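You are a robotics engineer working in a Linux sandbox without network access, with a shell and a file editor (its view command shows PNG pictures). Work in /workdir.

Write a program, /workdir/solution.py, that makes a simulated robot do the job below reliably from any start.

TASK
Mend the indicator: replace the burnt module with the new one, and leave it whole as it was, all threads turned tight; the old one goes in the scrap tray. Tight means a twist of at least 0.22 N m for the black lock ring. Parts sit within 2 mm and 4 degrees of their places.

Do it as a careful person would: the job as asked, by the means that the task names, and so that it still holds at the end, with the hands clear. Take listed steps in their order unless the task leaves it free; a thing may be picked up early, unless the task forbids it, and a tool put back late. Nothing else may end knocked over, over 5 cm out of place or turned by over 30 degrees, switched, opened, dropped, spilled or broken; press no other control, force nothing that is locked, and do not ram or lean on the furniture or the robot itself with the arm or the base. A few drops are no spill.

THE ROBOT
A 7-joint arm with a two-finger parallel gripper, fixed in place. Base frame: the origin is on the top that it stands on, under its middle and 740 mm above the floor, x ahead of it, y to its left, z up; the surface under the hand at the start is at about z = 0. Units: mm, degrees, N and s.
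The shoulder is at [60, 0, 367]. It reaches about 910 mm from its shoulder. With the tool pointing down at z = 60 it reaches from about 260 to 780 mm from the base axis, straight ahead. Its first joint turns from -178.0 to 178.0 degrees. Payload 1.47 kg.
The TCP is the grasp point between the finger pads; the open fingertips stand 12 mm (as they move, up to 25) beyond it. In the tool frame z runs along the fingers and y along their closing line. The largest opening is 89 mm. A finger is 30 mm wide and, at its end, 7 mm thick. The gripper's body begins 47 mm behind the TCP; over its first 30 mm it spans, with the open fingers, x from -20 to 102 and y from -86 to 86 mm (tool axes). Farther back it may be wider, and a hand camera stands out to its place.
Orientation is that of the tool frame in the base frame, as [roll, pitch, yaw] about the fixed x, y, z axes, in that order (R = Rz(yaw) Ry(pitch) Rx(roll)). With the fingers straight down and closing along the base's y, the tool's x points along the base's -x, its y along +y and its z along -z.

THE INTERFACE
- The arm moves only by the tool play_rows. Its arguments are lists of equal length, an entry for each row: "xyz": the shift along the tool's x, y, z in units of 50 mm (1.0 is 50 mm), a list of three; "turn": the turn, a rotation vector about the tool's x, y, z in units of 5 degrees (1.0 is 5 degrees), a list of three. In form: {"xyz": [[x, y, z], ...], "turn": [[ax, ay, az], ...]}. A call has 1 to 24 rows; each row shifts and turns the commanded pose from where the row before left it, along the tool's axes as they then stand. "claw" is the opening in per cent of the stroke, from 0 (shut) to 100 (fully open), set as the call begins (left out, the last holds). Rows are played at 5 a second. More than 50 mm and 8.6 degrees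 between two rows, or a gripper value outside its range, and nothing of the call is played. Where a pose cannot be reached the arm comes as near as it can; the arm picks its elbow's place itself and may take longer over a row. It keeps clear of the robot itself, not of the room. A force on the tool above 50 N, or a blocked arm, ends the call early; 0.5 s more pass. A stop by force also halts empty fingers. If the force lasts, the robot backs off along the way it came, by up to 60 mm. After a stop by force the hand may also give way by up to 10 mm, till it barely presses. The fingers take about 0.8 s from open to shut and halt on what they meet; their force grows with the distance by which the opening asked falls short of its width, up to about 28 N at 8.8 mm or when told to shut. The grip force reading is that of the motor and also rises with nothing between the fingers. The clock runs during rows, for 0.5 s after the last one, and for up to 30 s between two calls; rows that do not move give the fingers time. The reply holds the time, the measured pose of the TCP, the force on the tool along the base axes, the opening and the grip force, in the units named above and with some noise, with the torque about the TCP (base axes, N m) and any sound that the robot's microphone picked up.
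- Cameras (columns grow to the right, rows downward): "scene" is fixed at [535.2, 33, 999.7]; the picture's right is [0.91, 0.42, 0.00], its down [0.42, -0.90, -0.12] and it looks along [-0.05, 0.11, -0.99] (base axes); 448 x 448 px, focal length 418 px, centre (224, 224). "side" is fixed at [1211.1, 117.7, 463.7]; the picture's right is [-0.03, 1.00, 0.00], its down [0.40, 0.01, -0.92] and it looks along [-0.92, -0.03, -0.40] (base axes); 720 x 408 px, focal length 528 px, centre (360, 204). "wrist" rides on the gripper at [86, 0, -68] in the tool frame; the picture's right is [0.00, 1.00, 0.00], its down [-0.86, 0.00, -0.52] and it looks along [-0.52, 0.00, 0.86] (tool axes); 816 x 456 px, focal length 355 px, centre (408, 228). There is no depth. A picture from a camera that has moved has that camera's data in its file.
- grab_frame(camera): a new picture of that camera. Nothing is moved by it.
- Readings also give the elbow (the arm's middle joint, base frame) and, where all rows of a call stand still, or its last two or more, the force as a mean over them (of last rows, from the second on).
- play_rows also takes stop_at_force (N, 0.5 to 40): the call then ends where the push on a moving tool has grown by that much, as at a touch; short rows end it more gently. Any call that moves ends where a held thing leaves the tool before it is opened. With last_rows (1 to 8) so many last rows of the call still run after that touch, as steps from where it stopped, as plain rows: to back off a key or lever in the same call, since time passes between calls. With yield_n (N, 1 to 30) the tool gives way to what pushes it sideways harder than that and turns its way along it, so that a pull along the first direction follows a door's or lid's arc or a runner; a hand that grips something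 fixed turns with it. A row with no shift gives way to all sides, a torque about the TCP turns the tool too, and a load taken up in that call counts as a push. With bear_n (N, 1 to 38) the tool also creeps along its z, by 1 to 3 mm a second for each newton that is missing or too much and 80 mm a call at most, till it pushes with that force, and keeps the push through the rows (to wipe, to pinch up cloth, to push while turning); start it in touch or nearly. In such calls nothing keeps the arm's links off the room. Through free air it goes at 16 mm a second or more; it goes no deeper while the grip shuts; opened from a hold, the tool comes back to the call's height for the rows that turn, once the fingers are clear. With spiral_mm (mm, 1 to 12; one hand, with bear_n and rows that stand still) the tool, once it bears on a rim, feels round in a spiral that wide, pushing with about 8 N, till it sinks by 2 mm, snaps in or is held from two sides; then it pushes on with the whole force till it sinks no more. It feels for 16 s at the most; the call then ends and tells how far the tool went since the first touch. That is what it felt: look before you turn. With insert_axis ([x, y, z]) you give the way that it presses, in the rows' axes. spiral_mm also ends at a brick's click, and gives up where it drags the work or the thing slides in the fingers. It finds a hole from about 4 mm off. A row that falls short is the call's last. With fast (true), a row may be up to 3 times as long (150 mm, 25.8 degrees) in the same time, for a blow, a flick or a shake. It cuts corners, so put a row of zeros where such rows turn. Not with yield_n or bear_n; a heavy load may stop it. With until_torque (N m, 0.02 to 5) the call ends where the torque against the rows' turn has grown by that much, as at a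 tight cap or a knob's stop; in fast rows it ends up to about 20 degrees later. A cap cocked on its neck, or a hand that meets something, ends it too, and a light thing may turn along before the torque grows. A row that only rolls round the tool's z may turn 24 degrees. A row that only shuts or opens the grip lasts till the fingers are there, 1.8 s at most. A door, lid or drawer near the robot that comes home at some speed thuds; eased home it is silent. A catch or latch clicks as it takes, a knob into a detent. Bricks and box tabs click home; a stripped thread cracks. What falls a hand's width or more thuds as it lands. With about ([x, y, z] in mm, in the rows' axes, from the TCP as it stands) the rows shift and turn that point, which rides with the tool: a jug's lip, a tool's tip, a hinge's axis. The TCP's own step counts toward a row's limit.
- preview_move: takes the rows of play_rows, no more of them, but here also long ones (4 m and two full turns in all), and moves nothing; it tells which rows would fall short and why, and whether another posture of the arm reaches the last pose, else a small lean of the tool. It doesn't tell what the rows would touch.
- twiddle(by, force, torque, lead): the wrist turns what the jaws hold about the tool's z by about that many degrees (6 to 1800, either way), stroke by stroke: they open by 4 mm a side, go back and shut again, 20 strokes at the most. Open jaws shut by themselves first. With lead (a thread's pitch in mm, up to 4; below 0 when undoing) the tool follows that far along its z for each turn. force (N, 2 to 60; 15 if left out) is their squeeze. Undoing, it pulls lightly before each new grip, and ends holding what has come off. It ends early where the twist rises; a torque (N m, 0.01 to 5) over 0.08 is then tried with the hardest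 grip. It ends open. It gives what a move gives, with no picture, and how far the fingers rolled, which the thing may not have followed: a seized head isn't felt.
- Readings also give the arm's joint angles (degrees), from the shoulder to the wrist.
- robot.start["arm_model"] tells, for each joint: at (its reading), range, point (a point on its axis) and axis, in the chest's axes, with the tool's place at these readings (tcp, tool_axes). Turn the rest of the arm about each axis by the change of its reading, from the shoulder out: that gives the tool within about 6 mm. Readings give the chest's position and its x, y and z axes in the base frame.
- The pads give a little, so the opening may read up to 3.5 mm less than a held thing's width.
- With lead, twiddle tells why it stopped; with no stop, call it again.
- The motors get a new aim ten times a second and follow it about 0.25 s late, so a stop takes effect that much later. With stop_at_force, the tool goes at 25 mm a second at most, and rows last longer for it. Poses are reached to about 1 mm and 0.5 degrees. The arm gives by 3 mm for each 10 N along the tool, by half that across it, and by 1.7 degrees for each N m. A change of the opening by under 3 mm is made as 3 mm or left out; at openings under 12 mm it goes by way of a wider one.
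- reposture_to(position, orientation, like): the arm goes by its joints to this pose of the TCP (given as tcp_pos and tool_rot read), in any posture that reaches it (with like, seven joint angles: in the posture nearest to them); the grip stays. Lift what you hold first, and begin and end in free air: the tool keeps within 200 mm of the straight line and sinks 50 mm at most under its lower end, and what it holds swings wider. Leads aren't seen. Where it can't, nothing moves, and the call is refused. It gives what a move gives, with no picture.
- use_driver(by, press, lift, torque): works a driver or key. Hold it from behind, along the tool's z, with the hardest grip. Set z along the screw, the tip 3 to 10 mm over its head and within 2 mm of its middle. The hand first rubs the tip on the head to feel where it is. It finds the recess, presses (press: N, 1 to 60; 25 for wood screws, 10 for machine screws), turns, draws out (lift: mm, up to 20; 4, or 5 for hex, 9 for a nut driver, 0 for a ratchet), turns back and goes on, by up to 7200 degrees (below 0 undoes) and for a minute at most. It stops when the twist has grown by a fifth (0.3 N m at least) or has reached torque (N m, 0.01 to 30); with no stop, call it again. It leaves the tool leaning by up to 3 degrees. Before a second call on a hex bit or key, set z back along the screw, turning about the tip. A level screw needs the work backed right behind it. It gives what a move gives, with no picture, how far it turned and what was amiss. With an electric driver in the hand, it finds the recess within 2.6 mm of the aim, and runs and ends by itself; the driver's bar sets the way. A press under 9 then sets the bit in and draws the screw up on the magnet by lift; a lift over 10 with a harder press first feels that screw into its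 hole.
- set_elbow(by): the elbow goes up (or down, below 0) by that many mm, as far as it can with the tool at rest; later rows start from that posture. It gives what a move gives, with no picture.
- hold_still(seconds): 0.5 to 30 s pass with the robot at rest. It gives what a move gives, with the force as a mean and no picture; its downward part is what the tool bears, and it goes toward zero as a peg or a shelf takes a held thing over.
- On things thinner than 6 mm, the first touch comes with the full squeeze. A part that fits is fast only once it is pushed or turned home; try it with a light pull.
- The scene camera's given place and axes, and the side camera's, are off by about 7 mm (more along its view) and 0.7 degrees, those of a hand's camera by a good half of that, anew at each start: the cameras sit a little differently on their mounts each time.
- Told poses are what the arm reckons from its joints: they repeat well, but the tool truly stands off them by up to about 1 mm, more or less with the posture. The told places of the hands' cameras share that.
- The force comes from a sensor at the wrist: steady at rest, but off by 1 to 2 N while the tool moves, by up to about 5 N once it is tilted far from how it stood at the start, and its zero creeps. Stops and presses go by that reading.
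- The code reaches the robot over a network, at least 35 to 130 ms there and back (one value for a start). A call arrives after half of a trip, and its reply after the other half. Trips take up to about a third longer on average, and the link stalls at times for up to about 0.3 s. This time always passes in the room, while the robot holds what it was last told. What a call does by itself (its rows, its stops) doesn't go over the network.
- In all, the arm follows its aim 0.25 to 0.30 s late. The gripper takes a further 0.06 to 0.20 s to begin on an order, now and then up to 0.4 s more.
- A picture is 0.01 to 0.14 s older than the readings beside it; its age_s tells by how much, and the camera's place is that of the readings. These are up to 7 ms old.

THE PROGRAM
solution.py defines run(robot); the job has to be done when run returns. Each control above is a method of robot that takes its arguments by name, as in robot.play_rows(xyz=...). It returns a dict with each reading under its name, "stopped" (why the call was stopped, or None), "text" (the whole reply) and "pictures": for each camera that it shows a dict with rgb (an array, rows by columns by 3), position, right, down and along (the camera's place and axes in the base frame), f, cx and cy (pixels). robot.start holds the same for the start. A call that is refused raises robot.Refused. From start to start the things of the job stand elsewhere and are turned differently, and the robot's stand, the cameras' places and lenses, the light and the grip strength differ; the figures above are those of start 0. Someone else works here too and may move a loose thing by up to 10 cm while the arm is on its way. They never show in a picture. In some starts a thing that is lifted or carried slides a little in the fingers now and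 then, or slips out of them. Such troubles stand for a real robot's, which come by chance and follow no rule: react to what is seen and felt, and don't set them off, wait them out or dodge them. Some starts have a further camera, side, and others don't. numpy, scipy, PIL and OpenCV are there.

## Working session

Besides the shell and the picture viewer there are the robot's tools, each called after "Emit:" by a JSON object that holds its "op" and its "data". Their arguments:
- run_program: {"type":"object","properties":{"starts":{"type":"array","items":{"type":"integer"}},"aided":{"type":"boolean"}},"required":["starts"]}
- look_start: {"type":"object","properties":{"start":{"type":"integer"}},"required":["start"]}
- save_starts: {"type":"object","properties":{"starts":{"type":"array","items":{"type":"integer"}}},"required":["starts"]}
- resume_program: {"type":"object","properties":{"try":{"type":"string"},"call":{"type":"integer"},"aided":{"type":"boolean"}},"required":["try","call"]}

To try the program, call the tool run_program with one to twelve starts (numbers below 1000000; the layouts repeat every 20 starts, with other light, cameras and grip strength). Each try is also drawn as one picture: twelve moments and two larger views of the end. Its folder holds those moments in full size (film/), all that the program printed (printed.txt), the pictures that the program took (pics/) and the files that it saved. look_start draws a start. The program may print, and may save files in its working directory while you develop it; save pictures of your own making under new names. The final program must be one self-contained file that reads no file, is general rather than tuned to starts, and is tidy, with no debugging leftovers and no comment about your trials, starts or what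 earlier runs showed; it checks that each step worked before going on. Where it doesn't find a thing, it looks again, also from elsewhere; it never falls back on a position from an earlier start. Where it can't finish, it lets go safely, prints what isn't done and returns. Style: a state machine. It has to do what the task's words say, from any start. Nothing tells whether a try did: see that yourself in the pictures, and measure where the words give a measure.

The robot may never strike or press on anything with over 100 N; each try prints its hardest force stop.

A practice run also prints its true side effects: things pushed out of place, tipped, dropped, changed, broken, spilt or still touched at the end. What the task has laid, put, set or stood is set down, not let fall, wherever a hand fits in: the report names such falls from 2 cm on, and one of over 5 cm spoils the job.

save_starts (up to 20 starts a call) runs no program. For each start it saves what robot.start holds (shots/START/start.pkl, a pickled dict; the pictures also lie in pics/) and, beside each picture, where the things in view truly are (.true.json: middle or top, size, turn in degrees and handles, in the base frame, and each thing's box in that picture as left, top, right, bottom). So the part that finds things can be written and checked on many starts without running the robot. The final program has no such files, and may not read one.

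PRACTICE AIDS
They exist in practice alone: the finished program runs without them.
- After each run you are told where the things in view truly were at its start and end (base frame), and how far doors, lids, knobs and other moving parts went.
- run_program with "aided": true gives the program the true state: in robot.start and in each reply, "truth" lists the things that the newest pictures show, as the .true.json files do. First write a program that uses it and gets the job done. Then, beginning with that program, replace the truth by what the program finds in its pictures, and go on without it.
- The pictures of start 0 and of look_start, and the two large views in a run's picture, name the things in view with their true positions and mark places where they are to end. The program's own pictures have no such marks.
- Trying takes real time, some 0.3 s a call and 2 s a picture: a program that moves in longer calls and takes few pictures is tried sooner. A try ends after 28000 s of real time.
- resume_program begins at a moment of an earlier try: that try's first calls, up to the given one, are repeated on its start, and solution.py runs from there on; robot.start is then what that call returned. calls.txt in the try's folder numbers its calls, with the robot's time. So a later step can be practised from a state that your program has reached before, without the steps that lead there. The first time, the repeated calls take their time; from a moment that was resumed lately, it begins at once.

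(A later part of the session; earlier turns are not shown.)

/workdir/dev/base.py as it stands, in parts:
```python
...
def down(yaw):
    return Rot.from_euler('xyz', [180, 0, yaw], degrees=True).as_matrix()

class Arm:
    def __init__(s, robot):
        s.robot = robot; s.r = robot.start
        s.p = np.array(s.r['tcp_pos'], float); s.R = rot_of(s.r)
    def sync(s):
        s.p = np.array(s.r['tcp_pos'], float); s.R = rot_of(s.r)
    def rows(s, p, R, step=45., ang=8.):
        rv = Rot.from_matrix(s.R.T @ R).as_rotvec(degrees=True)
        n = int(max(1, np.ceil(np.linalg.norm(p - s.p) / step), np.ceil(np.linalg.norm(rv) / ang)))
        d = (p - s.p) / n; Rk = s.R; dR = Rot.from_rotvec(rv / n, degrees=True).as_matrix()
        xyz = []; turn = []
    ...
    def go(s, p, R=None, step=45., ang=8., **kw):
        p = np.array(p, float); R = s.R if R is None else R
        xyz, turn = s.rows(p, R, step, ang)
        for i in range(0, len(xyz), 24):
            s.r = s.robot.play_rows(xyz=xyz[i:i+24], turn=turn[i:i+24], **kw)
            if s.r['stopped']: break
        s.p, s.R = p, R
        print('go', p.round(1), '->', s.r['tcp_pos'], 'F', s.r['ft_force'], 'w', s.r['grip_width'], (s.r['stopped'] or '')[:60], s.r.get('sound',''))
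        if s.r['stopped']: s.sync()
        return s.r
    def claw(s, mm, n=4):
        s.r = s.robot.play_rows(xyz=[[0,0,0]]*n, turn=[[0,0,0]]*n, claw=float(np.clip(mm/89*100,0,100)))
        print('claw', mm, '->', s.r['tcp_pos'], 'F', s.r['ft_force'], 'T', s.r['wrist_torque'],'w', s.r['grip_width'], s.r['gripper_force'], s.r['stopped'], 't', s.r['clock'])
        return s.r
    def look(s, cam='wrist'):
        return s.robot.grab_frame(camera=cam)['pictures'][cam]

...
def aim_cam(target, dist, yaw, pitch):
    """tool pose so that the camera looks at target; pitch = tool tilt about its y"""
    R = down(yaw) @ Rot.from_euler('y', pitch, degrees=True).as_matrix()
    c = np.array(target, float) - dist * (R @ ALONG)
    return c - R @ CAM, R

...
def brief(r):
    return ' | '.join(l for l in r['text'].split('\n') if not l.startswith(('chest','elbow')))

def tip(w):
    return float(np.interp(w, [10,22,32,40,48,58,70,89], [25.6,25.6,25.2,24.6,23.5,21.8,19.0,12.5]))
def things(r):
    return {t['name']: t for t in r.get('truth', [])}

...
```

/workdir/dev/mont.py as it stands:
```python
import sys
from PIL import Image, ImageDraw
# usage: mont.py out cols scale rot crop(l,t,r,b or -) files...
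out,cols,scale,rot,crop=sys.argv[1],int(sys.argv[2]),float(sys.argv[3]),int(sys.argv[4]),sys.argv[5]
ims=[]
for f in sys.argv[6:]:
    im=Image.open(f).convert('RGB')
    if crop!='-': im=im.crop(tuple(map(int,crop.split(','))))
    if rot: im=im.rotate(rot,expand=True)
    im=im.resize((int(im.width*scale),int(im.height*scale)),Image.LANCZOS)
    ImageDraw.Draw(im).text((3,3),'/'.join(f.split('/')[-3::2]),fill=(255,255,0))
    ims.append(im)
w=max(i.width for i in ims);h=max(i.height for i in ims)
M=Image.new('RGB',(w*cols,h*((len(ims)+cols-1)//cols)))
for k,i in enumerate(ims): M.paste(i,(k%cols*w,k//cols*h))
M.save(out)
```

```bash
cd /workdir; python3 - <<'E'
s=open('/workdir/dev/base.py').read()
s=s.replace("""        print('go', p.round(1)""","""        if s.verbose or s.r['stopped'] and 'as was asked' not in s.r['stopped']: print('go', p.round(1)""")
s=s.replace("class Arm:\n","class Arm:\n    verbose = False\n")
s=s.replace("        print('claw', mm,","        if s.verbose: print('claw', mm,")
s+='''
PARTS = dict(ring=('black lock ring',58,35,2), dome=('amber dome',42,44,14), diff=('white diffuser',35.6,62,3), refl=('reflector cup',35.2,44,6), burnt=('burnt module',22,44,6), new=('new module',22,44,6))
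def tru(a, key, cam='wrist'):
    T = things(a.robot.grab_frame(camera=cam)); t = T.get(PARTS[key][0])
    return t and (t['centre'], t['tilt'])
def down_to(a, z, f=4, step=2.5, **kw):
    r = a.go((a.p[0], a.p[1], z), step=step, stop_at_force=f, **kw)
    if r['stopped'] and 'left' in r['stopped']: raise SystemExit('lost')
    return r
def carry(a, p, R=None, step=25):
    r = a.go(p, R, step=step)
    if r['stopped']: print('STOP', r['stopped']); raise SystemExit('lost')
def setdown(a, key, xy, R, z0=0):
    n, w, seat, up = PARTS[key]
    carry(a, (a.p[0], a.p[1], 130), R); carry(a, (xy[0], xy[1], 130), R); carry(a, (xy[0], xy[1], z0+up+tip(w)+14), R)
    down_to(a, z0+up+tip(w)-4, 3); a.claw(w+12, 2); a.go((xy[0], xy[1], 130), R)
def grasp(a, key, xy, foot, R):
    n, w, seat, up = PARTS[key]
    a.go((xy[0], xy[1], 130), R, claw=min(100,(w+16)/.89)); a.go((xy[0], xy[1], foot+up+tip(w)+30), R)
    down_to(a, foot+up+tip(w), 6, 5); r = a.claw(0, 2)
    print('grasp', key, r['tcp_pos'], r['grip_width'], r['ft_force'])
    if abs(r['grip_width']-w) > 2: raise SystemExit('bad grip')
'''
open('/workdir/dev/base.py','w').write(s)
E
cat dev/base.py > solution.py; cat >> solution.py <<'E'

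def tol(a, key, C, R, lift, offs):
    n, w, seat, up = PARTS[key]
    zs = seat+up+tip(w)
    for off in offs:
        carry(a, (C[0], C[1], zs+lift/2), R, 5); carry(a, (C[0], C[1], zs+lift), R, 8)
        o = R @ np.array([off[0], off[1], 0.])
        carry(a, (C[0]+o[0], C[1]+o[1], zs+lift), R)
        t0 = tru(a, key)
        r = down_to(a, zs-3, 4, 2.5); p = np.array(r['tcp_pos'])
        print(key, 'off', off, 'real', (R.T@(p-[C[0],C[1],zs])).round(1), 'F', (R.T@r['ft_force']).round(1), t0, '->', tru(a, key))

def run(robot):
    try: go(robot)
    except SystemExit as e: print('ABORT', e)

def go(robot):
    a = Arm(robot); C = np.array(things(robot.start)['amber dome']['centre'][:2])
    az = np.degrees(np.arctan2(C[1], C[0]-60)); R = down(az)
    q7 = a.r['joint angles'][6]
    r = robot.reposture_to(position=[C[0], C[1], 300], orientation=[180,0,az], like=[az,0,0,120,0,60,0]); a.r = r; a.sync(); print(r['joint angles'])
    for yaw in (-120, -40, 40, 120):
        a.go((C[0], C[1], 150), down(az+yaw), ang=8); a.look()
    a.go((C[0], C[1], 100), R); a.look()
    down_to(a, 58.5, 6, 5)
    r = robot.twiddle(by=-1400, force=20, torque=0.6, lead=-2); print(brief(r)); a.r = r; a.sync()
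    R2 = down(r['tool_rot'][2]); carry(a, (C[0], C[1], 130), R2, 8)
    tol(a, 'ring', C, R, 58, [(0,0),(0,1),(0,2),(1,0),(-1,0)])
    setdown(a, 'ring', C+[-90,130], R)
    grasp(a, 'dome', C, 44, R); tol(a, 'dome', C, R, 40, [(0,0),(0,1.5),(0,3),(1.5,0),(-1.5,0),(3,0)])
    setdown(a, 'dome', C+[0,130], R)
    grasp(a, 'diff', C, 62, R); tol(a, 'diff', C, R, 12, [(0,0),(0,1),(0,2),(0,3),(1,0),(-1,0),(2,0)])
    setdown(a, 'diff', C+[80,130], R)
    grasp(a, 'refl', C, 44, R); tol(a, 'refl', C, R, 20, [(0,0),(0,1),(0,2),(0,3),(1,0),(-1,0),(2,0)])
    setdown(a, 'refl', C+[40,200], R)
    grasp(a, 'burnt', C, 44, R); tol(a, 'burnt', C, R, 12, [(0,0),(0,1),(0,2),(0,3),(1,0),(-1,0),(2,0)])
    setdown(a, 'burnt', C+[-40,200], R)
    a.claw(89,1)
    for z in (120, 75):
        a.go((C[0], C[1], z), R); a.look()
    p,Rt = aim_cam((C[0],C[1],44),120,az,-25); a.go(p,Rt); a.look()
    a.go((C[0], C[1]+160, 170), R); a.look()
E
```

```text
(no output)
```

Emit:
{"op": "run_program", "data": {"starts": [4,10], "aided": true}}

```text
start 4: the program ran to its end; ended at 89 s after 15 calls; force stops 0; side effects: rw ring is still touched; rw leaflet is still touched; picture: runs/009_start4/film.png
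truly, at the start (base frame, mm): new module middle [657.0, -25.0, 11.0], turned -156.0 degrees; amber dome middle [500.0, 20.0, 65.0], turned 180.0 degrees; black lock ring middle [500.0, 20.0, 43.0], turned 180.0 degrees; scrap top [280.0, -70.0, 4.0], turned 180.0 degrees; spares tray middle [657.0, -25.0, 10.0], turned -156.0 degrees
truly, at the end (base frame, mm): new module middle [657.0, -25.0, 11.0], turned -156.0 degrees; amber dome middle [500.0, 20.0, 65.0], turned 180.0 degrees; black lock ring middle [497.0, 23.0, 107.0], turned 47.0 degrees; scrap top [280.0, -70.0, 4.0], turned 180.0 degrees; spares tray middle [657.0, -25.0, 10.0], turned -156.0 degrees; scrap tray middle [280.0, -70.0, 10.0], turned 180.0 degrees; leaflet middle [405.0, -248.0, 134.0], turned 179.0 degrees
[-1.2, -3.8, 3.8, 125.8, 0.1, 58.1, 0.1]
clock: 85.4 | tcp_pos: [500.1, 20.2, 69.7] | tool_rot: [-179.1, -0.3, -157.3] | ft_force: [-0.1, -0.1, 0.2] | wrist_torque: [0.02, -0.01, 0.0] | grip_width: 58.0 | gripper_force: 27.7 | joint angles: [-41.9, 34.4, 40.9, 130.9, -48.8, 30.9, -164.8] | fingers rolled: -920.0 | strokes: 6 | stopped: it has come off its thread and is still held
go [500.   20.   87.8] -> [496.9, 23.6, 122.9] F [0.0, 0.0, 0.1] w 58.0 stopped in row 5: the arm was blocked; the commanded pose is 
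STOP stopped in row 5: the arm was blocked; the commanded pose is now the measured one
ABORT lost

start 10: the program ran to its end; ended at 158 s after 59 calls; force stops 0; side effects: rw ring is still touched; picture: runs/009_start10/film.png
truly, at the start (base frame, mm): new module middle [652.0, -40.0, 11.0], turned 169.0 degrees; amber dome middle [500.0, 20.0, 65.0], turned 180.0 degrees; black lock ring middle [500.0, 20.0, 43.0], turned 180.0 degrees; scrap top [280.0, -70.0, 4.0], turned 180.0 degrees; leaflet middle [579.0, -278.0, 133.0], turned 178.0 degrees; scrap tray middle [280.0, -70.0, 10.0], turned 180.0 degrees
truly, at the end (base frame, mm): new module middle [652.0, -40.0, 11.0], turned 169.0 degrees; reflector cup middle [276.0, 203.0, 22.0], turned 175.0 degrees; amber dome middle [271.0, 195.0, 22.0], turned -55.0 degrees; black lock ring middle [368.0, 33.0, 8.0], turned 142.0 degrees; burnt module middle [492.0, 193.0, 11.0], turned -121.0 degrees; scrap top [280.0, -70.0, 4.0], turned 180.0 degrees; scrap tray middle [280.0, -70.0, 10.0], turned 180.0 degrees; spares tray middle [652.0, -40.0, 10.0], turned 169.0 degrees; leaflet middle [579.0, -278.0, 133.0], turned 178.0 degrees
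[-2.7, -3.7, 5.3, 125.7, 0.2, 58.1, -0.3]
clock: 86.9 | tcp_pos: [499.8, 20.0, 70.4] | tool_rot: [-179.6, -0.2, -157.0] | ft_force: [0.0, 0.1, -0.2] | wrist_torque: [-0.01, -0.01, 0.0] | grip_width: 57.9 | gripper_force: 27.5 | joint angles: [-43.1, 34.8, 41.8, 131.0, -48.8, 31.0, -165.5] | fingers rolled: -920.0 | strokes: 6 | stopped: it has come off its thread and is still held
ring off (0, 0) real [  0.1   0.4 -32.5] F [-0.2 -0.1  0.1] ([500.0, 20.0, 134.0], 1) -> ([500.0, 20.0, 74.0], 1)
ring off (0, 1) real [ -0.4  -0.1 -33.7] F [-0.1 -0.1 -0. ] ([499.0, 21.0, 136.0], 1) -> ([500.0, 21.0, 76.0], 1)
ring off (0, 2) real [ -1.7  -1.1 -34.4] F [-0.1 -0.1  0.2] ([498.0, 21.0, 136.0], 1) -> ([499.0, 21.0, 76.0], 1)
ring off (1, 0) real [ -0.6   1.5 -35.8] F [-0.2 -0.1  0.2] ([500.0, 19.0, 137.0], 1) -> ([500.0, 19.0, 78.0], 1)
ring off (-1, 0) real [ -0.1  -0.5 -36.9] F [-0.1 -0.1  0.1] ([500.0, 21.0, 138.0], 1) -> ([500.0, 21.0, 79.0], 1)
grasp dome [349.6, 49.2, 38.6] 8.4 [-0.6, 0.6, 0.9]
ABORT bad grip
```

```bash
cd /workdir; for r in runs/009_* runs/010_*; do echo $r; head -12 $r/printed.txt | cut -c1-360; done
```

```text
runs/009_start10
[-2.7, -3.7, 5.3, 125.7, 0.2, 58.1, -0.3]
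clock: 86.9 | tcp_pos: [499.8, 20.0, 70.4] | tool_rot: [-179.6, -0.2, -157.0] | ft_force: [0.0, 0.1, -0.2] | wrist_torque: [-0.01, -0.01, 0.0] | grip_width: 57.9 | gripper_force: 27.5 | joint angles: [-43.1, 34.8, 41.8, 131.0, -48.8, 31.0, -165.5] | fingers rolled: -920.0 | strokes: 6 | stopped: it has come off its thread and is still held
ring off (0, 0) real [  0.1   0.4 -32.5] F [-0.2 -0.1  0.1] ([500.0, 20.0, 134.0], 1) -> ([500.0, 20.0, 74.0], 1)
ring off (0, 1) real [ -0.4  -0.1 -33.7] F [-0.1 -0.1 -0. ] ([499.0, 21.0, 136.0], 1) -> ([500.0, 21.0, 76.0], 1)
ring off (0, 2) real [ -1.7  -1.1 -34.4] F [-0.1 -0.1  0.2] ([498.0, 21.0, 136.0], 1) -> ([499.0, 21.0, 76.0], 1)
ring off (1, 0) real [ -0.6   1.5 -35.8] F [-0.2 -0.1  0.2] ([500.0, 19.0, 137.0], 1) -> ([500.0, 19.0, 78.0], 1)
ring off (-1, 0) real [ -0.1  -0.5 -36.9] F [-0.1 -0.1  0.1] ([500.0, 21.0, 138.0], 1) -> ([500.0, 21.0, 79.0], 1)
grasp dome [349.6, 49.2, 38.6] 8.4 [-0.6, 0.6, 0.9]
ABORT bad grip
runs/009_start4
[-1.2, -3.8, 3.8, 125.8, 0.1, 58.1, 0.1]
clock: 85.4 | tcp_pos: [500.1, 20.2, 69.7] | tool_rot: [-179.1, -0.3, -157.3] | ft_force: [-0.1, -0.1, 0.2] | wrist_torque: [0.02, -0.01, 0.0] | grip_width: 58.0 | gripper_force: 27.7 | joint angles: [-41.9, 34.4, 40.9, 130.9, -48.8, 30.9, -164.8] | fingers rolled: -920.0 | strokes: 6 | stopped: it has come off its thread and is still held
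go [500.   20.   87.8] -> [496.9, 23.6, 122.9] F [0.0, 0.0, 0.1] w 58.0 stopped in row 5: the arm was blocked; the commanded pose is 
STOP stopped in row 5: the arm was blocked; the commanded pose is now the measured one
ABORT lost
runs/010_*
head: cannot open 'runs/010_*/printed.txt' for reading: No such file or directory
```

```bash
cd /workdir; python3 - <<'E'
s=open('/workdir/solution.py').read()
old=s[s.index("    for yaw in (-120"):s.index("    tol(a, 'ring'")]
new='''    for yaw in (105, 35, -35, -105):
        a.go((C[0], C[1], 150), down(az+yaw), ang=8); a.look(); print(yaw, a.r['joint angles'])
    Rs = down(az-75)
    a.go((C[0], C[1], 100), Rs); a.look()
    down_to(a, 58.5, 6, 5)
    for k in range(10):
        r = robot.twiddle(by=-150, force=20, torque=0.6, lead=-2); print(brief(r)); a.r = r; a.sync()
        if r['grip_width'] < 60: break
    R2 = down(r['tool_rot'][2]); carry(a, (C[0], C[1], 130), R2, 8); carry(a, (C[0], C[1], 130), R, 8)
'''
s=s.replace(old,new)
open('/workdir/solution.py','w').write(s)
E
```

```text
(no output)
```

Emit:
{"op": "run_program", "data": {"starts": [10], "aided": true}}

```text
start 10: the program ran to its end; ended at 425 s after 267 calls; force stops 0; side effects: none; picture: runs/010_start10/film.png
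truly, at the start (base frame, mm): new module middle [652.0, -40.0, 11.0], turned 169.0 degrees; amber dome middle [500.0, 20.0, 65.0], turned 180.0 degrees; black lock ring middle [500.0, 20.0, 43.0], turned 180.0 degrees; scrap top [280.0, -70.0, 4.0], turned 180.0 degrees; leaflet middle [579.0, -278.0, 133.0], turned 178.0 degrees; scrap tray middle [280.0, -70.0, 10.0], turned 180.0 degrees
truly, at the end (base frame, mm): new module middle [652.0, -40.0, 11.0], turned 169.0 degrees; reflector cup middle [541.0, 220.0, 12.0], turned 178.0 degrees; white diffuser middle [580.0, 150.0, 8.0], turned 179.0 degrees; amber dome middle [500.0, 150.0, 21.0], turned 173.0 degrees; black lock ring middle [410.0, 151.0, 8.0], turned -166.0 degrees; burnt module middle [462.0, 220.0, 7.0], turned 178.0 degrees; scrap top [280.0, -70.0, 4.0], turned 180.0 degrees; spares tray middle [652.0, -40.0, 10.0], turned 169.0 degrees; scrap tray middle [280.0, -70.0, 10.0], turned 180.0 degrees
([503.0, 20.0, 95.0], 1)
grasp diff [500.2, 19.6, 89.8] 35.7 [-0.3, 0.0, -0.3]
diff off (0, 0) real [0.3 0.1 0. ] F [-0.4  0.1 -0.2] ([501.0, 20.0, 81.0], 0) -> ([501.0, 20.0, 70.0], 0)
diff off (0, 1) real [0.3 0.7 0.1] F [-0.2 -0.2 -0.4] ([501.0, 19.0, 82.0], 0) -> ([501.0, 20.0, 70.0], 0)
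diff off (0, 2) real [-0.4  1.6 -0.1] F [-0.4 -0.7 -0.5] ([501.0, 18.0, 82.0], 1) -> ([501.0, 18.0, 70.0], 1)
diff off (0, 3) real [ 0.5  3.6 -5.8] F [ 0.1 -0.1 -0.4] ([502.0, 17.0, 82.0], 0) -> ([502.0, 17.0, 76.0], 0)
diff off (1, 0) real [ 0.7 -0.1  0.2] F [-0.6 -0.1 -0.3] ([502.0, 20.0, 82.0], 1) -> ([501.0, 20.0, 70.0], 1)
diff off (-1, 0) real [-0.2 -0.   0.5] F [ 0.  -0.1 -0.2] ([500.0, 20.0, 82.0], 0) -> ([501.0, 20.0, 70.0], 0)
diff off (2, 0) real [ 1.2 -0.2 -4.3] F [ 0.  -0.1  0.1] ([502.0, 21.0, 82.0], 0) -> ([502.0, 20.0, 74.0], 3)
grasp refl [498.5, 19.8, 74.9] 35.1 [-0.2, 0.4, 0.0]
refl off (0, 0) real [-1.3  0.5  0.3] F [-0.2 -0.4 -0.3] ([501.0, 20.0, 76.0], 0) -> ([501.0, 20.0, 56.0], 0)
refl off (0, 1) real [-0.3  0.5 -2.5] F [-0.7 -0.3 -0.5] ([502.0, 20.0, 76.0], 0) -> ([502.0, 20.0, 59.0], 1)
refl off (0, 2) real [ 0.5  2.7 -3.6] F [ 0.2 -0.3 -0.6] ([502.0, 18.0, 76.0], 1) -> ([503.0, 18.0, 60.0], 2)
refl off (0, 3) real [-0.   2.4 -3.6] F [ 0.2 -0.4 -0.4] ([502.0, 18.0, 76.0], 2) -> ([502.0, 18.0, 60.0], 2)
refl off (1, 0) real [ 1.1  0.7 -3.1] F [ 0.  -0.2  0.1] ([503.0, 20.0, 76.0], 2) -> ([503.0, 20.0, 59.0], 3)
refl off (-1, 0) real [-1.1  0.1 -0.6] F [-0.2 -0.2 -0.1] ([501.0, 21.0, 76.0], 2) -> ([501.0, 20.0, 57.0], 2)
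refl off (2, 0) real [ 2.3 -0.7 -3.3] F [-0.4 -0.1 -0. ] ([504.0, 22.0, 76.0], 3) -> ([504.0, 21.0, 60.0], 4)
grasp burnt [499.4, 19.8, 75.5] 21.9 [-0.4, 0.0, 0.1]
burnt off (0, 0) real [-0.6  0.6  0.1] F [-0.4 -0.2 -0.2] ([500.0, 20.0, 63.0], 0) -> ([501.0, 20.0, 51.0], 0)
burnt off (0, 1) real [-0.3  0.6 -2. ] F [-0.2 -0.3 -0. ] ([502.0, 20.0, 63.0], 0) -> ([501.0, 20.0, 53.0], 0)
burnt off (0, 2) real [ 0.3  2.1 -3.5] F [-0.5 -0.5 -0.3] ([501.0, 18.0, 64.0], 0) -> ([501.0, 18.0, 55.0], 0)
burnt off (0, 3) real [-0.1  3.1 -3.8] F [ 0.2 -0.1 -0.4] ([501.0, 17.0, 63.0], 0) -> ([501.0, 17.0, 55.0], 0)
burnt off (1, 0) real [ 0.9 -0.2 -3.1] F [-0.3 -0.3 -0.2] ([502.0, 21.0, 63.0], 0) -> ([502.0, 20.0, 55.0], 0)
burnt off (-1, 0) real [-0.3  0.4  0.4] F [-0.1 -0.4 -0.3] ([500.0, 20.0, 64.0], 0) -> ([501.0, 20.0, 51.0], 0)
burnt off (2, 0) real [ 1.9  0.2 -3.5] F [-0.4 -0.2 -0.8] ([503.0, 21.0, 63.0], 0) -> ([503.0, 20.0, 55.0], 1)
```

```bash
cd /workdir; head -22 runs/010_*/printed.txt | sed 's/mean force[^|]*|//; s/gripper_force[^|]*|//' | cut -c1-330
```

```text
[-2.7, -3.8, 5.3, 125.7, 0.4, 58.0, -0.4]
105 [-0.3, 12.2, 2.9, 135.0, -1.2, 32.7, -103.8]
35 [7.9, 12.4, -5.3, 134.8, 2.2, 33.0, -36.6]
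-35 [16.4, 12.6, -13.6, 134.9, 5.8, 32.9, 30.8]
-105 [25.5, 13.2, -22.6, 134.9, 9.5, 33.1, 98.3]
clock: 30.7 | tcp_pos: [500.1, 19.5, 59.5] | tool_rot: [-179.9, 0.1, 77.7] | ft_force: [-0.2, 0.1, 0.0] |  wrist_torque: [-0.02, -0.04, 0.0] | grip_width: 72.0 |  joint angles: [-17.3, 28.5, 17.1, 133.1, -23.2, 21.1, -58.1] | fingers rolled: -150.0 | strokes: 2
clock: 51.9 | tcp_pos: [500.1, 19.5, 60.6] | tool_rot: [-179.9, 0.2, 107.8] | ft_force: [-0.1, -0.1, 0.0] |  wrist_torque: [0.0, -0.03, 0.0] | grip_width: 72.3 |  joint angles: [-23.6, 29.5, 22.7, 132.6, -30.3, 22.7, -83.0] | fingers rolled: -150.0 | strokes: 3
clock: 70.9 | tcp_pos: [499.9, 19.7, 61.4] | tool_rot: [-179.9, 0.3, 138.2] | ft_force: [-0.2, 0.2, 0.0] |  wrist_torque: [-0.02, -0.04, 0.0] | grip_width: 71.1 |  joint angles: [-29.7, 31.0, 28.4, 132.1, -37.1, 24.4, -108.5] | fingers rolled: -150.0 | strokes: 3
clock: 89.1 | tcp_pos: [500.3, 19.5, 62.6] | tool_rot: [179.7, 0.2, 168.1] | ft_force: [-0.1, 0.1, 0.2] |  wrist_torque: [-0.02, -0.03, 0.0] | grip_width: 72.0 |  joint angles: [-36.1, 32.9, 34.2, 131.6, -42.8, 26.3, -134.9] | fingers rolled: -150.0 | strokes: 2
clock: 106.7 | tcp_pos: [499.4, 19.5, 63.7] | tool_rot: [179.7, 0.0, -162.0] | ft_force: [0.0, 0.1, 0.1] |  wrist_torque: [-0.02, -0.01, 0.01] | grip_width: 72.3 |  joint angles: [-41.8, 35.3, 39.9, 130.8, -48.1, 29.6, -161.4] | fingers rolled: -150.0 | strokes: 2
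clock: 132.4 | tcp_pos: [500.0, 19.5, 69.9] | tool_rot: [-179.8, -0.2, 168.2] | ft_force: [0.0, 0.0, -0.2] | wrist_torque: [0.0, 0.0, -0.01] | grip_width: 56.7 |  joint angles: [-36.9, 32.0, 35.7, 131.6, -41.5, 28.0, -135.7] | fingers rolled: -150.0 | strokes: 3 | stopped: it has come off its thread and is still held
ring off (0, 0) real [-0.1  0.2 -3.4] F [-0.1  0.1 -0.2] ([500.0, 20.0, 102.0], 0) -> ([500.0, 20.0, 48.0], 0)
ring off (0, 1) real [-0.   0.4 -3.2] F [-0.2 -0.  -0.6] ([500.0, 19.0, 102.0], 0) -> ([500.0, 20.0, 48.0], 0)
ring off (0, 2) real [  0.5   2.1 -31.5] F [-0.3 -0.2 -0.3] ([500.0, 18.0, 103.0], 1) -> ([501.0, 18.0, 76.0], 0)
ring off (1, 0) real [-0.1  0.5 -3.6] F [-0.4 -0.2 -0.1] ([501.0, 20.0, 102.0], 0) -> ([500.0, 20.0, 48.0], 0)
ring off (-1, 0) real [ -0.2   0.5 -31.4] F [ 0.  -0.1  0.2] ([499.0, 21.0, 102.0], 0) -> ([500.0, 20.0, 76.0], 0)
grasp dome [500.0, 18.9, 81.8] 41.7 [-0.1, 0.0, 0.0]
dome off (0, 0) real [0.7 0.7 0.6] F [-0.4 -0.1 -0.1] ([501.0, 19.0, 106.0], 0) -> ([502.0, 19.0, 65.0], 0)
dome off (0, 1.5) real [-0.4  1.7  0.8] F [-0.   0.  -0.2] ([500.0, 18.0, 106.0], 0) -> ([500.0, 19.0, 65.0], 0)
dome off (0, 3) real [  0.4   2.6 -28.9] F [-0.2 -0.1  0.3] ([501.0, 18.0, 106.0], 0) -> ([501.0, 18.0, 95.0], 0)
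dome off (1.5, 0) real [  1.4   0.3 -25.8] F [-0.1 -0.1  0.1] ([502.0, 20.0, 107.0], 0) -> ([502.0, 20.0, 92.0], 0)
dome off (-1.5, 0) real [-1.   0.3  0.4] F [-0.1 -0.  -0.5] ([499.0, 20.0, 106.0], 1) -> ([499.0, 20.0, 66.0], 1)
```

```bash
cd /workdir; P=runs/010_start10/pics; L=($(ls $P/*_wrist.png | tail -4)); python3 dev/mont.py /tmp/a1.png 3 2 0 270,100,550,420 ${L[0]} ${L[1]} ${L[2]}; python3 dev/mont.py /tmp/a2.png 1 2 0 0,0,816,456 ${L[3]}; python3 -c "
from PIL import Image
a=Image.open('/tmp/a1.png');b=Image.open('/tmp/a2.png');m=Image.new('RGB',(max(a.width,b.width),a.height+b.height));m.paste(a,(0,0));m.paste(b,(0,a.height));m.save('/tmp/a.png')"
```

```text
(no output)
```

View /tmp/a.png

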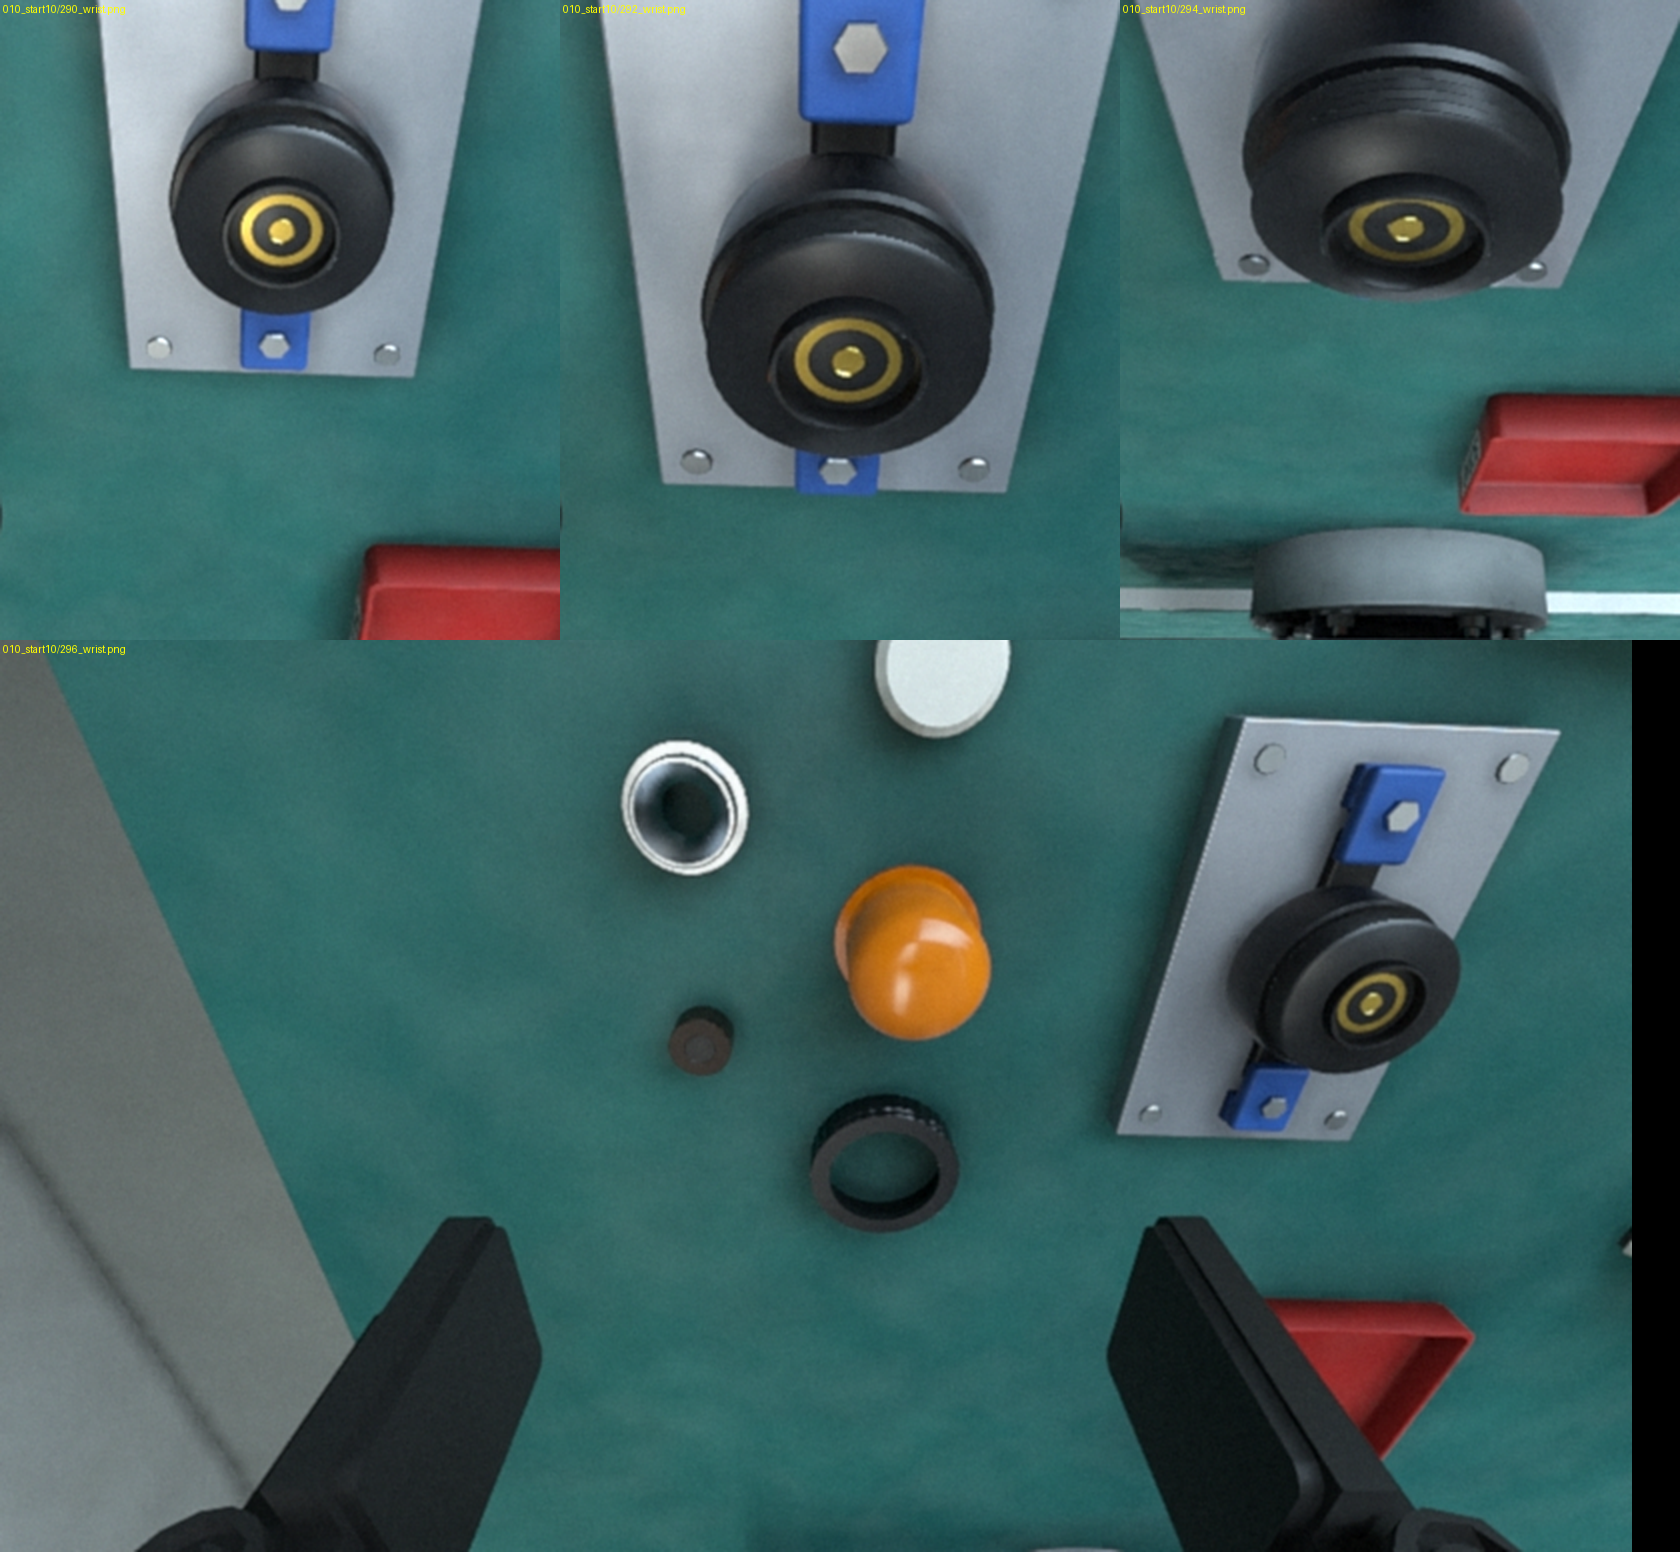

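```bash
cd /workdir; cat dev/base.py > solution.py; cat >> solution.py <<'E'

def turn(a, deg, step, lead=2, **kw):
    n = int(np.ceil(abs(deg)/step)); d = deg/n
    r = a.robot.play_rows(xyz=[[0,0,lead*d/360/50]]*n, turn=[[0,0,d/5]]*n, **kw); a.r = r
    a.R = a.R @ Rot.from_euler('z', deg, degrees=True).as_matrix(); a.p = a.p - [0,0,lead*deg/360]
    if r['stopped']: a.sync()
    return r
def line(r): return f"p {r['tcp_pos']} rot {r['tool_rot']} F {r['ft_force']} T {r['wrist_torque']} w {r['grip_width']} {r['gripper_force']} {(r['stopped'] or '')[:90]} {[ (k,v) for k,v in r.items() if 'sound' in k or 'heard' in k]}"

def run(robot):
    try: go(robot)
    except SystemExit as e: print('ABORT', e)

def go(robot):
    a = Arm(robot); C = np.array(things(robot.start)['amber dome']['centre'][:2])
    az = np.degrees(np.arctan2(C[1], C[0]-60)); R = down(az)
    r = robot.reposture_to(position=[C[0], C[1], 300], orientation=[180,0,az], like=[az,0,0,120,0,60,0]); a.r = r; a.sync(); print(r['joint angles'])
    a.go((C[0], C[1], 100), down(az-80), claw=78)
    down_to(a, 58.8, 6, 5)
    for k in range(6):
        print('grip', line(a.claw(0,1)))
        if k == 0:
            for j in range(8): print('   u', line(turn(a,-2.5,1.25)))
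            print('undo', line(turn(a,-140,16)))
        else: print('undo', line(turn(a,-160,16)))
        z = a.p[2]
        r = a.go(a.p+[0,0,4], step=1, stop_at_force=4); print('  pull', line(r), tru(a,'ring'), r['joint angles'])
        if not r['stopped']: break
        a.go((C[0], C[1], z))
        a.claw(68,1); turn(a,160,23,0)
    carry(a, (C[0], C[1], 75), R)
    carry(a, (C[0], C[1], 75), down(az+80))
    r = down_to(a, 55, 3, 1.5); print('on', line(r), tru(a,'ring'))
    tot = 0
    for k in range(8):
        r = turn(a, 160, 10, until_torque=0.08, bear_n=3) if k==0 else turn(a, 160, 10, until_torque=0.08); print('do', line(r), tru(a,'ring'))
        if r['stopped']: break
        a.sync(); a.claw(68,1); a.go(a.p, down(az+0)); a.go((C[0],C[1],a.p[2]), down(az+80)); a.claw(0,1)
    a.claw(68,1); a.go(a.p, down(az+0)); a.go((C[0],C[1],a.p[2]), down(az+80)); print(line(a.claw(0,1)))
    for j in range(30):
        r = turn(a, 2, 1); print('  t', line(r))
    print(r['text'])
    a.claw(75,1); a.go((C[0], C[1], 140)); print(tru(a,'ring'))
E
```

```text
(no output)
```

Emit:
{"op": "run_program", "data": {"starts": [10], "aided": true}}

```text
start 10: the program ran to its end; ended at 190 s after 117 calls; force stops 0; side effects: none; picture: runs/011_start10/film.png
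truly, at the start (base frame, mm): new module middle [652.0, -40.0, 11.0], turned 169.0 degrees; amber dome middle [500.0, 20.0, 65.0], turned 180.0 degrees; black lock ring middle [500.0, 20.0, 43.0], turned 180.0 degrees; scrap top [280.0, -70.0, 4.0], turned 180.0 degrees; leaflet middle [579.0, -278.0, 133.0], turned 178.0 degrees; scrap tray middle [280.0, -70.0, 10.0], turned 180.0 degrees
truly, at the end (base frame, mm): new module middle [652.0, -40.0, 11.0], turned 169.0 degrees; amber dome middle [500.0, 20.0, 65.0], turned 110.0 degrees; black lock ring middle [500.0, 20.0, 45.0], turned 62.0 degrees; scrap top [280.0, -70.0, 4.0], turned 180.0 degrees; spares tray middle [652.0, -40.0, 10.0], turned 169.0 degrees; scrap tray middle [280.0, -70.0, 10.0], turned 180.0 degrees; leaflet middle [579.0, -278.0, 133.0], turned 178.0 degrees
2, 0.03] w 57.6 27.8  []
  t p [500.0, 19.7, 59.9] rot [179.8, 0.1, 58.7] F [-0.2, 0.2, -0.1] T [-0.01, -0.03, 0.03] w 57.6 27.6  []
  t p [500.0, 19.8, 59.8] rot [179.8, 0.1, 56.5] F [0.0, 0.5, -0.1] T [0.01, -0.01, 0.03] w 57.6 27.5  []
  t p [500.0, 19.8, 59.8] rot [179.8, 0.1, 54.4] F [0.0, -0.1, -0.2] T [-0.02, 0.01, 0.03] w 57.6 28.0  []
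  t p [500.0, 19.8, 59.8] rot [179.8, 0.1, 52.7] F [0.0, -0.3, -0.2] T [-0.01, -0.01, 0.02] w 57.6 27.6  []
  t p [500.0, 19.8, 59.8] rot [179.8, 0.1, 50.6] F [-0.3, 0.1, -0.2] T [-0.01, -0.04, 0.02] w 57.6 27.7  []
  t p [500.0, 19.8, 59.8] rot [179.8, 0.1, 48.5] F [0.0, 0.7, -0.3] T [-0.04, -0.01, 0.01] w 57.6 27.4  []
  t p [500.0, 19.8, 59.8] rot [179.8, 0.1, 46.3] F [-0.2, 0.2, -0.1] T [-0.02, -0.02, 0.03] w 57.6 27.7  []
  t p [500.0, 19.8, 59.8] rot [179.8, 0.1, 44.7] F [-0.2, -0.2, -0.4] T [0.0, -0.03, 0.03] w 57.6 27.6  []
  t p [500.0, 19.8, 59.8] rot [179.8, 0.1, 42.5] F [0.0, -0.1, -0.4] T [0.01, 0.0, 0.02] w 57.6 27.9  []
  t p [500.0, 19.8, 59.7] rot [179.8, 0.1, 40.5] F [-0.1, 0.3, -0.3] T [-0.01, 0.0, 0.03] w 57.6 27.8  []
  t p [500.0, 19.8, 59.7] rot [179.8, 0.1, 38.5] F [-0.3, 0.3, 0.1] T [-0.01, -0.04, 0.03] w 57.6 27.3  []
  t p [500.0, 19.8, 59.7] rot [179.8, 0.1, 36.5] F [-0.1, -0.1, -0.1] T [0.0, 0.0, 0.03] w 57.6 27.6  []
  t p [500.0, 19.8, 59.7] rot [179.8, 0.1, 34.3] F [-0.2, -0.2, -0.2] T [0.0, -0.03, 0.03] w 57.6 27.7  []
  t p [500.0, 19.8, 59.7] rot [179.8, 0.1, 32.6] F [-0.2, 0.0, -0.3] T [0.01, -0.03, 0.02] w 57.6 27.6  []
  t p [500.0, 19.8, 59.7] rot [179.8, 0.1, 30.7] F [-0.2, 0.3, 0.0] T [-0.01, -0.03, 0.02] w 57.6 27.8  []
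  t p [500.0, 19.8, 59.7] rot [179.8, 0.1, 28.6] F [-0.2, 0.2, -0.3] T [-0.02, -0.03, 0.01] w 57.6 28.0  []
  t p [500.0, 19.8, 59.7] rot [179.8, 0.1, 26.5] F [-0.1, 0.0, -0.3] T [0.0, -0.02, 0.01] w 57.6 27.7  []
  t p [500.0, 19.8, 59.7] rot [179.8, 0.1, 24.3] F [-0.1, 0.2, -0.1] T [-0.03, -0.01, 0.03] w 57.6 27.5  []
  t p [500.0, 19.8, 59.6] rot [179.8, 0.1, 22.7] F [-0.2, 0.2, -0.3] T [-0.04, -0.04, 0.03] w 57.6 27.2  []
clock: 187.4
tcp_pos: [500.0, 19.8, 59.6]
tool_rot: [179.8, 0.1, 22.7]
ft_force: [-0.2, 0.2, -0.3]
wrist_torque: [-0.04, -0.04, 0.03]
grip_width: 57.6
gripper_force: 27.2
joint angles: [-9.4, 27.4, 10.2, 133.7, -14.5, 19.9, -9.4]
elbow: [240.1, -20.1, 603.2]
joints allow a turn about the tool's z of: [240.0, -200.0]
chest position: [-0.2, 0.0, 367.1]
chest axes: [[1.0, 0.0, 0.0], [0.0, 1.0, 0.0], [0.0, 0.0, 1.0]]
([500.0, 20.0, 45.0], 0)
```

```bash
cd /workdir; head -46 runs/011_*/printed.txt | cut -c1-250
```

```text
[-2.7, -3.7, 5.3, 125.7, 0.2, 58.1, -0.3]
grip p [499.7, 20.9, 58.6] rot [-180.0, 0.2, -77.7] F [-2.7, -0.3, 3.8] T [0.05, 0.21, -0.1] w 57.3 27.9  []
   u p [499.7, 20.9, 58.5] rot [-180.0, 0.2, -75.1] F [-0.2, 0.2, 0.2] T [0.04, -0.08, -0.03] w 57.3 27.6  []
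   u p [499.6, 20.9, 58.5] rot [180.0, 0.2, -72.4] F [-2.8, -0.4, 1.3] T [-0.01, -0.04, -0.04] w 57.3 27.6  []
   u p [499.6, 20.9, 58.5] rot [179.9, 0.2, -70.2] F [-2.9, -0.6, 1.4] T [0.01, -0.04, -0.04] w 56.7 27.4  []
   u p [499.6, 20.8, 58.5] rot [179.9, 0.2, -67.5] F [-2.8, -0.1, 1.2] T [0.0, -0.02, -0.03] w 56.7 27.8  []
   u p [499.5, 20.8, 58.5] rot [179.9, 0.2, -65.2] F [-2.7, -0.1, 1.2] T [0.01, 0.22, -0.02] w 56.7 27.5  []
   u p [499.5, 20.8, 58.5] rot [179.9, 0.2, -62.5] F [-2.6, -0.3, 1.1] T [-0.02, 0.24, -0.03] w 56.7 28.1  []
   u p [499.5, 20.8, 58.4] rot [179.9, 0.2, -59.9] F [-2.7, -0.3, 1.2] T [-0.04, 0.26, -0.01] w 57.3 27.9  []
   u p [499.5, 20.8, 58.4] rot [179.9, 0.2, -57.7] F [-3.2, 0.0, 1.3] T [-0.02, 0.22, -0.04] w 57.3 27.9  []
undo p [499.9, 18.3, 59.2] rot [-179.9, 0.1, 82.2] F [-3.5, -3.7, 0.6] T [-0.2, -0.03, -0.03] w 57.3 27.6  []
  pull p [499.9, 18.3, 59.3] rot [-179.8, 0.1, 82.3] F [-1.0, -1.6, 0.0] T [-0.21, 0.06, -0.03] w 57.3 27.5 stopped in row 3: the force on the tool changed by as much as was asked; the commanded pos [] ([500.0, 20.0, 44.0], 0) [-28.6, 31.1, 27.2, 132
grip p [499.2, 22.9, 59.2] rot [-180.0, 0.3, -77.5] F [-2.7, -0.1, -0.1] T [-0.01, -0.05, 0.02] w 57.3 28.1  []
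undo p [499.6, 16.2, 60.2] rot [-179.9, 0.3, 82.0] F [-3.9, -7.4, -0.1] T [-0.16, -0.1, -0.02] w 57.3 27.6  []
  pull p [499.6, 16.2, 60.2] rot [-179.8, 0.3, 82.0] F [-1.7, 0.3, 0.0] T [0.02, -0.01, 0.02] w 56.7 27.5 stopped in row 3: the force on the tool changed by as much as was asked; the commanded pos [] ([500.0, 20.0, 45.0], 0) [-27.8, 30.6, 26.2, 132.2
grip p [500.2, 19.6, 61.0] rot [179.8, -0.2, -78.2] F [-0.2, 0.0, 0.4] T [0.01, -0.02, 0.0] w 57.3 28.1  []
undo p [500.0, 19.7, 61.9] rot [179.9, 0.5, 82.0] F [-0.9, -0.1, 0.2] T [-0.05, -0.23, 0.01] w 57.3 27.9  []
  pull p [500.0, 19.7, 61.9] rot [179.8, 0.5, 81.9] F [-0.5, 0.1, -0.2] T [-0.03, -0.04, 0.0] w 57.3 28.1 stopped in row 3: the force on the tool changed by as much as was asked; the commanded pos [] ([500.0, 20.0, 46.0], 0) [-26.1, 29.9, 25.2, 132.5
grip p [500.0, 20.2, 61.8] rot [179.7, 0.0, -77.9] F [-0.1, -0.1, 0.1] T [-0.01, -0.01, 0.0] w 57.6 27.7  []
undo p [500.1, 19.5, 62.7] rot [179.9, 0.4, 82.5] F [0.0, -3.3, 0.0] T [0.04, 0.01, -0.04] w 57.6 27.6  []
  pull p [500.1, 19.5, 62.7] rot [-179.9, 0.4, 82.4] F [0.0, -1.5, -0.1] T [0.0, 0.02, 0.03] w 57.6 27.8 stopped in row 4: the force on the tool changed by as much as was asked; the commanded pos [] ([500.0, 20.0, 47.0], 0) [-26.1, 29.8, 25.2, 132.4,
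grip p [499.8, 20.9, 62.7] rot [179.6, -0.2, -78.2] F [-0.1, 0.3, 0.2] T [-0.03, -0.01, 0.0] w 57.9 28.2  []
undo p [499.9, 18.8, 63.6] rot [179.8, 0.6, 82.2] F [-0.3, -3.2, 0.0] T [-0.17, -0.08, -0.04] w 57.9 27.2  []
  pull p [499.9, 18.8, 63.5] rot [179.5, 0.6, 82.4] F [-0.8, -2.3, -0.1] T [-0.06, -0.09, 0.02] w 57.9 27.4 stopped in row 4: the force on the tool changed by as much as was asked; the commanded pos [] ([500.0, 20.0, 47.0], 0) [-25.5, 29.3, 24.5, 132
grip p [499.6, 22.0, 63.2] rot [179.6, -0.1, -78.2] F [-0.7, 0.1, 0.3] T [-0.01, 0.1, 0.01] w 57.9 27.4  []
undo p [499.8, 17.7, 64.0] rot [-179.9, 0.6, 81.8] F [-1.4, -5.8, 0.6] T [-0.12, 0.02, 0.0] w 57.9 27.8  []
  pull p [499.9, 20.7, 68.2] rot [-179.9, 0.3, 81.9] F [-0.2, -2.6, -0.4] T [-0.04, -0.03, 0.0] w 57.9 27.2  [] ([500.0, 23.0, 52.0], 1) [-26.0, 28.7, 25.4, 132.7, -31.1, 24.2, -56.4]
on p [500.4, 22.3, 68.1] rot [-179.4, -0.2, 82.0] F [-0.2, -0.1, 0.5] T [-0.01, -0.02, 0.01] w 57.9 27.3 stopped in row 8: the force on the tool changed by as much as was asked; the commanded pos [] ([501.0, 25.0, 52.0], 1)
do p [499.7, 21.8, 64.0] rot [179.6, 0.4, -78.1] F [-2.5, -2.7, 3.5] T [0.04, -0.06, 0.03] w 57.9 27.3  [] ([500.0, 20.0, 48.0], 0)
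do p [500.2, 18.6, 62.0] rot [-180.0, 0.1, -77.4] F [-1.3, -3.1, 2.7] T [0.0, -0.03, 0.04] w 57.9 27.8  [] ([500.0, 20.0, 47.0], 0)
do p [500.2, 18.2, 60.8] rot [-179.8, -0.2, -77.9] F [-1.0, -5.9, 2.5] T [0.0, -0.27, 0.04] w 57.6 27.8  [] ([500.0, 20.0, 46.0], 0)
do p [500.8, 15.7, 59.6] rot [-179.8, -0.3, -77.2] F [0.6, -11.1, 2.3] T [-0.17, -0.27, 0.04] w 57.3 27.9  [] ([500.0, 20.0, 45.0], 0)
do p [502.1, 27.6, 59.3] rot [-179.7, -0.1, 76.5] F [0.6, 0.9, 0.8] T [-0.15, -0.01, 0.01] w 56.7 27.8 stopped in row 3: the torque grew by the amount asked; the commanded pose is now the measu [] ([500.0, 20.0, 45.0], 0)
p [500.0, 19.7, 60.0] rot [179.8, 0.1, 82.6] F [-0.1, 0.0, 0.2] T [0.0, -0.03, -0.01] w 57.6 27.5  []
  t p [500.0, 19.7, 60.0] rot [179.8, 0.1, 80.4] F [-0.1, -0.2, 0.0] T [0.01, -0.02, 0.04] w 57.6 28.2  []
  t p [500.0, 19.7, 60.0] rot [179.8, 0.1, 78.5] F [0.0, -0.2, 0.0] T [0.01, -0.02, 0.02] w 57.6 27.3  []
  t p [500.0, 19.7, 60.0] rot [179.8, 0.1, 76.3] F [0.0, 0.0, 0.1] T [0.0, -0.02, 0.03] w 57.6 27.7  []
  t p [500.0, 19.7, 59.9] rot [179.8, 0.1, 74.5] F [-0.1, 0.2, -0.1] T [0.0, -0.03, 0.02] w 57.6 27.8  []
  t p [500.0, 19.7, 59.9] rot [179.8, 0.1, 72.4] F [0.1, 0.1, 0.0] T [0.01, 0.0, 0.03] w 57.6 27.2  []
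  t p [500.0, 19.7, 59.9] rot [179.8, 0.1, 70.7] F [-0.3, -0.1, -0.2] T [-0.01, -0.06, 0.01] w 57.6 27.3  []
  t p [500.0, 19.7, 59.9] rot [179.8, 0.1, 68.5] F [-0.2, 0.1, 0.0] T [-0.05, -0.04, 0.03] w 57.6 27.6  []
  t p [500.0, 19.7, 59.9] rot [179.8, 0.1, 66.6] F [-0.2, 0.4, -0.1] T [-0.03, -0.02, 0.03] w 57.6 27.4  []
  t p [500.0, 19.7, 59.9] rot [179.8, 0.1, 64.4] F [-0.1, 0.3, -0.1] T [-0.01, -0.01, 0.04] w 57.6 27.9  []
  t p [500.0, 19.7, 59.9] rot [179.8, 0.1, 62.4] F [-0.2, 0.0, 0.1] T [-0.04, -0.02, 0.03] w 57.6 27.2  []
  t p [500.0, 19.7, 59.9] rot [179.8, 0.1, 60.8] F [-0.1, -0.3, -0.2] T [0.01, -0.02, 0.03] w 57.6 27.8  []
  t p [500.0, 19.7, 59.9] rot [179.8, 0.1, 58.7] F [-0.2, 0.2, -0.1] T [-0.01, -0.03, 0.03] w 57.6 27.6  []
```

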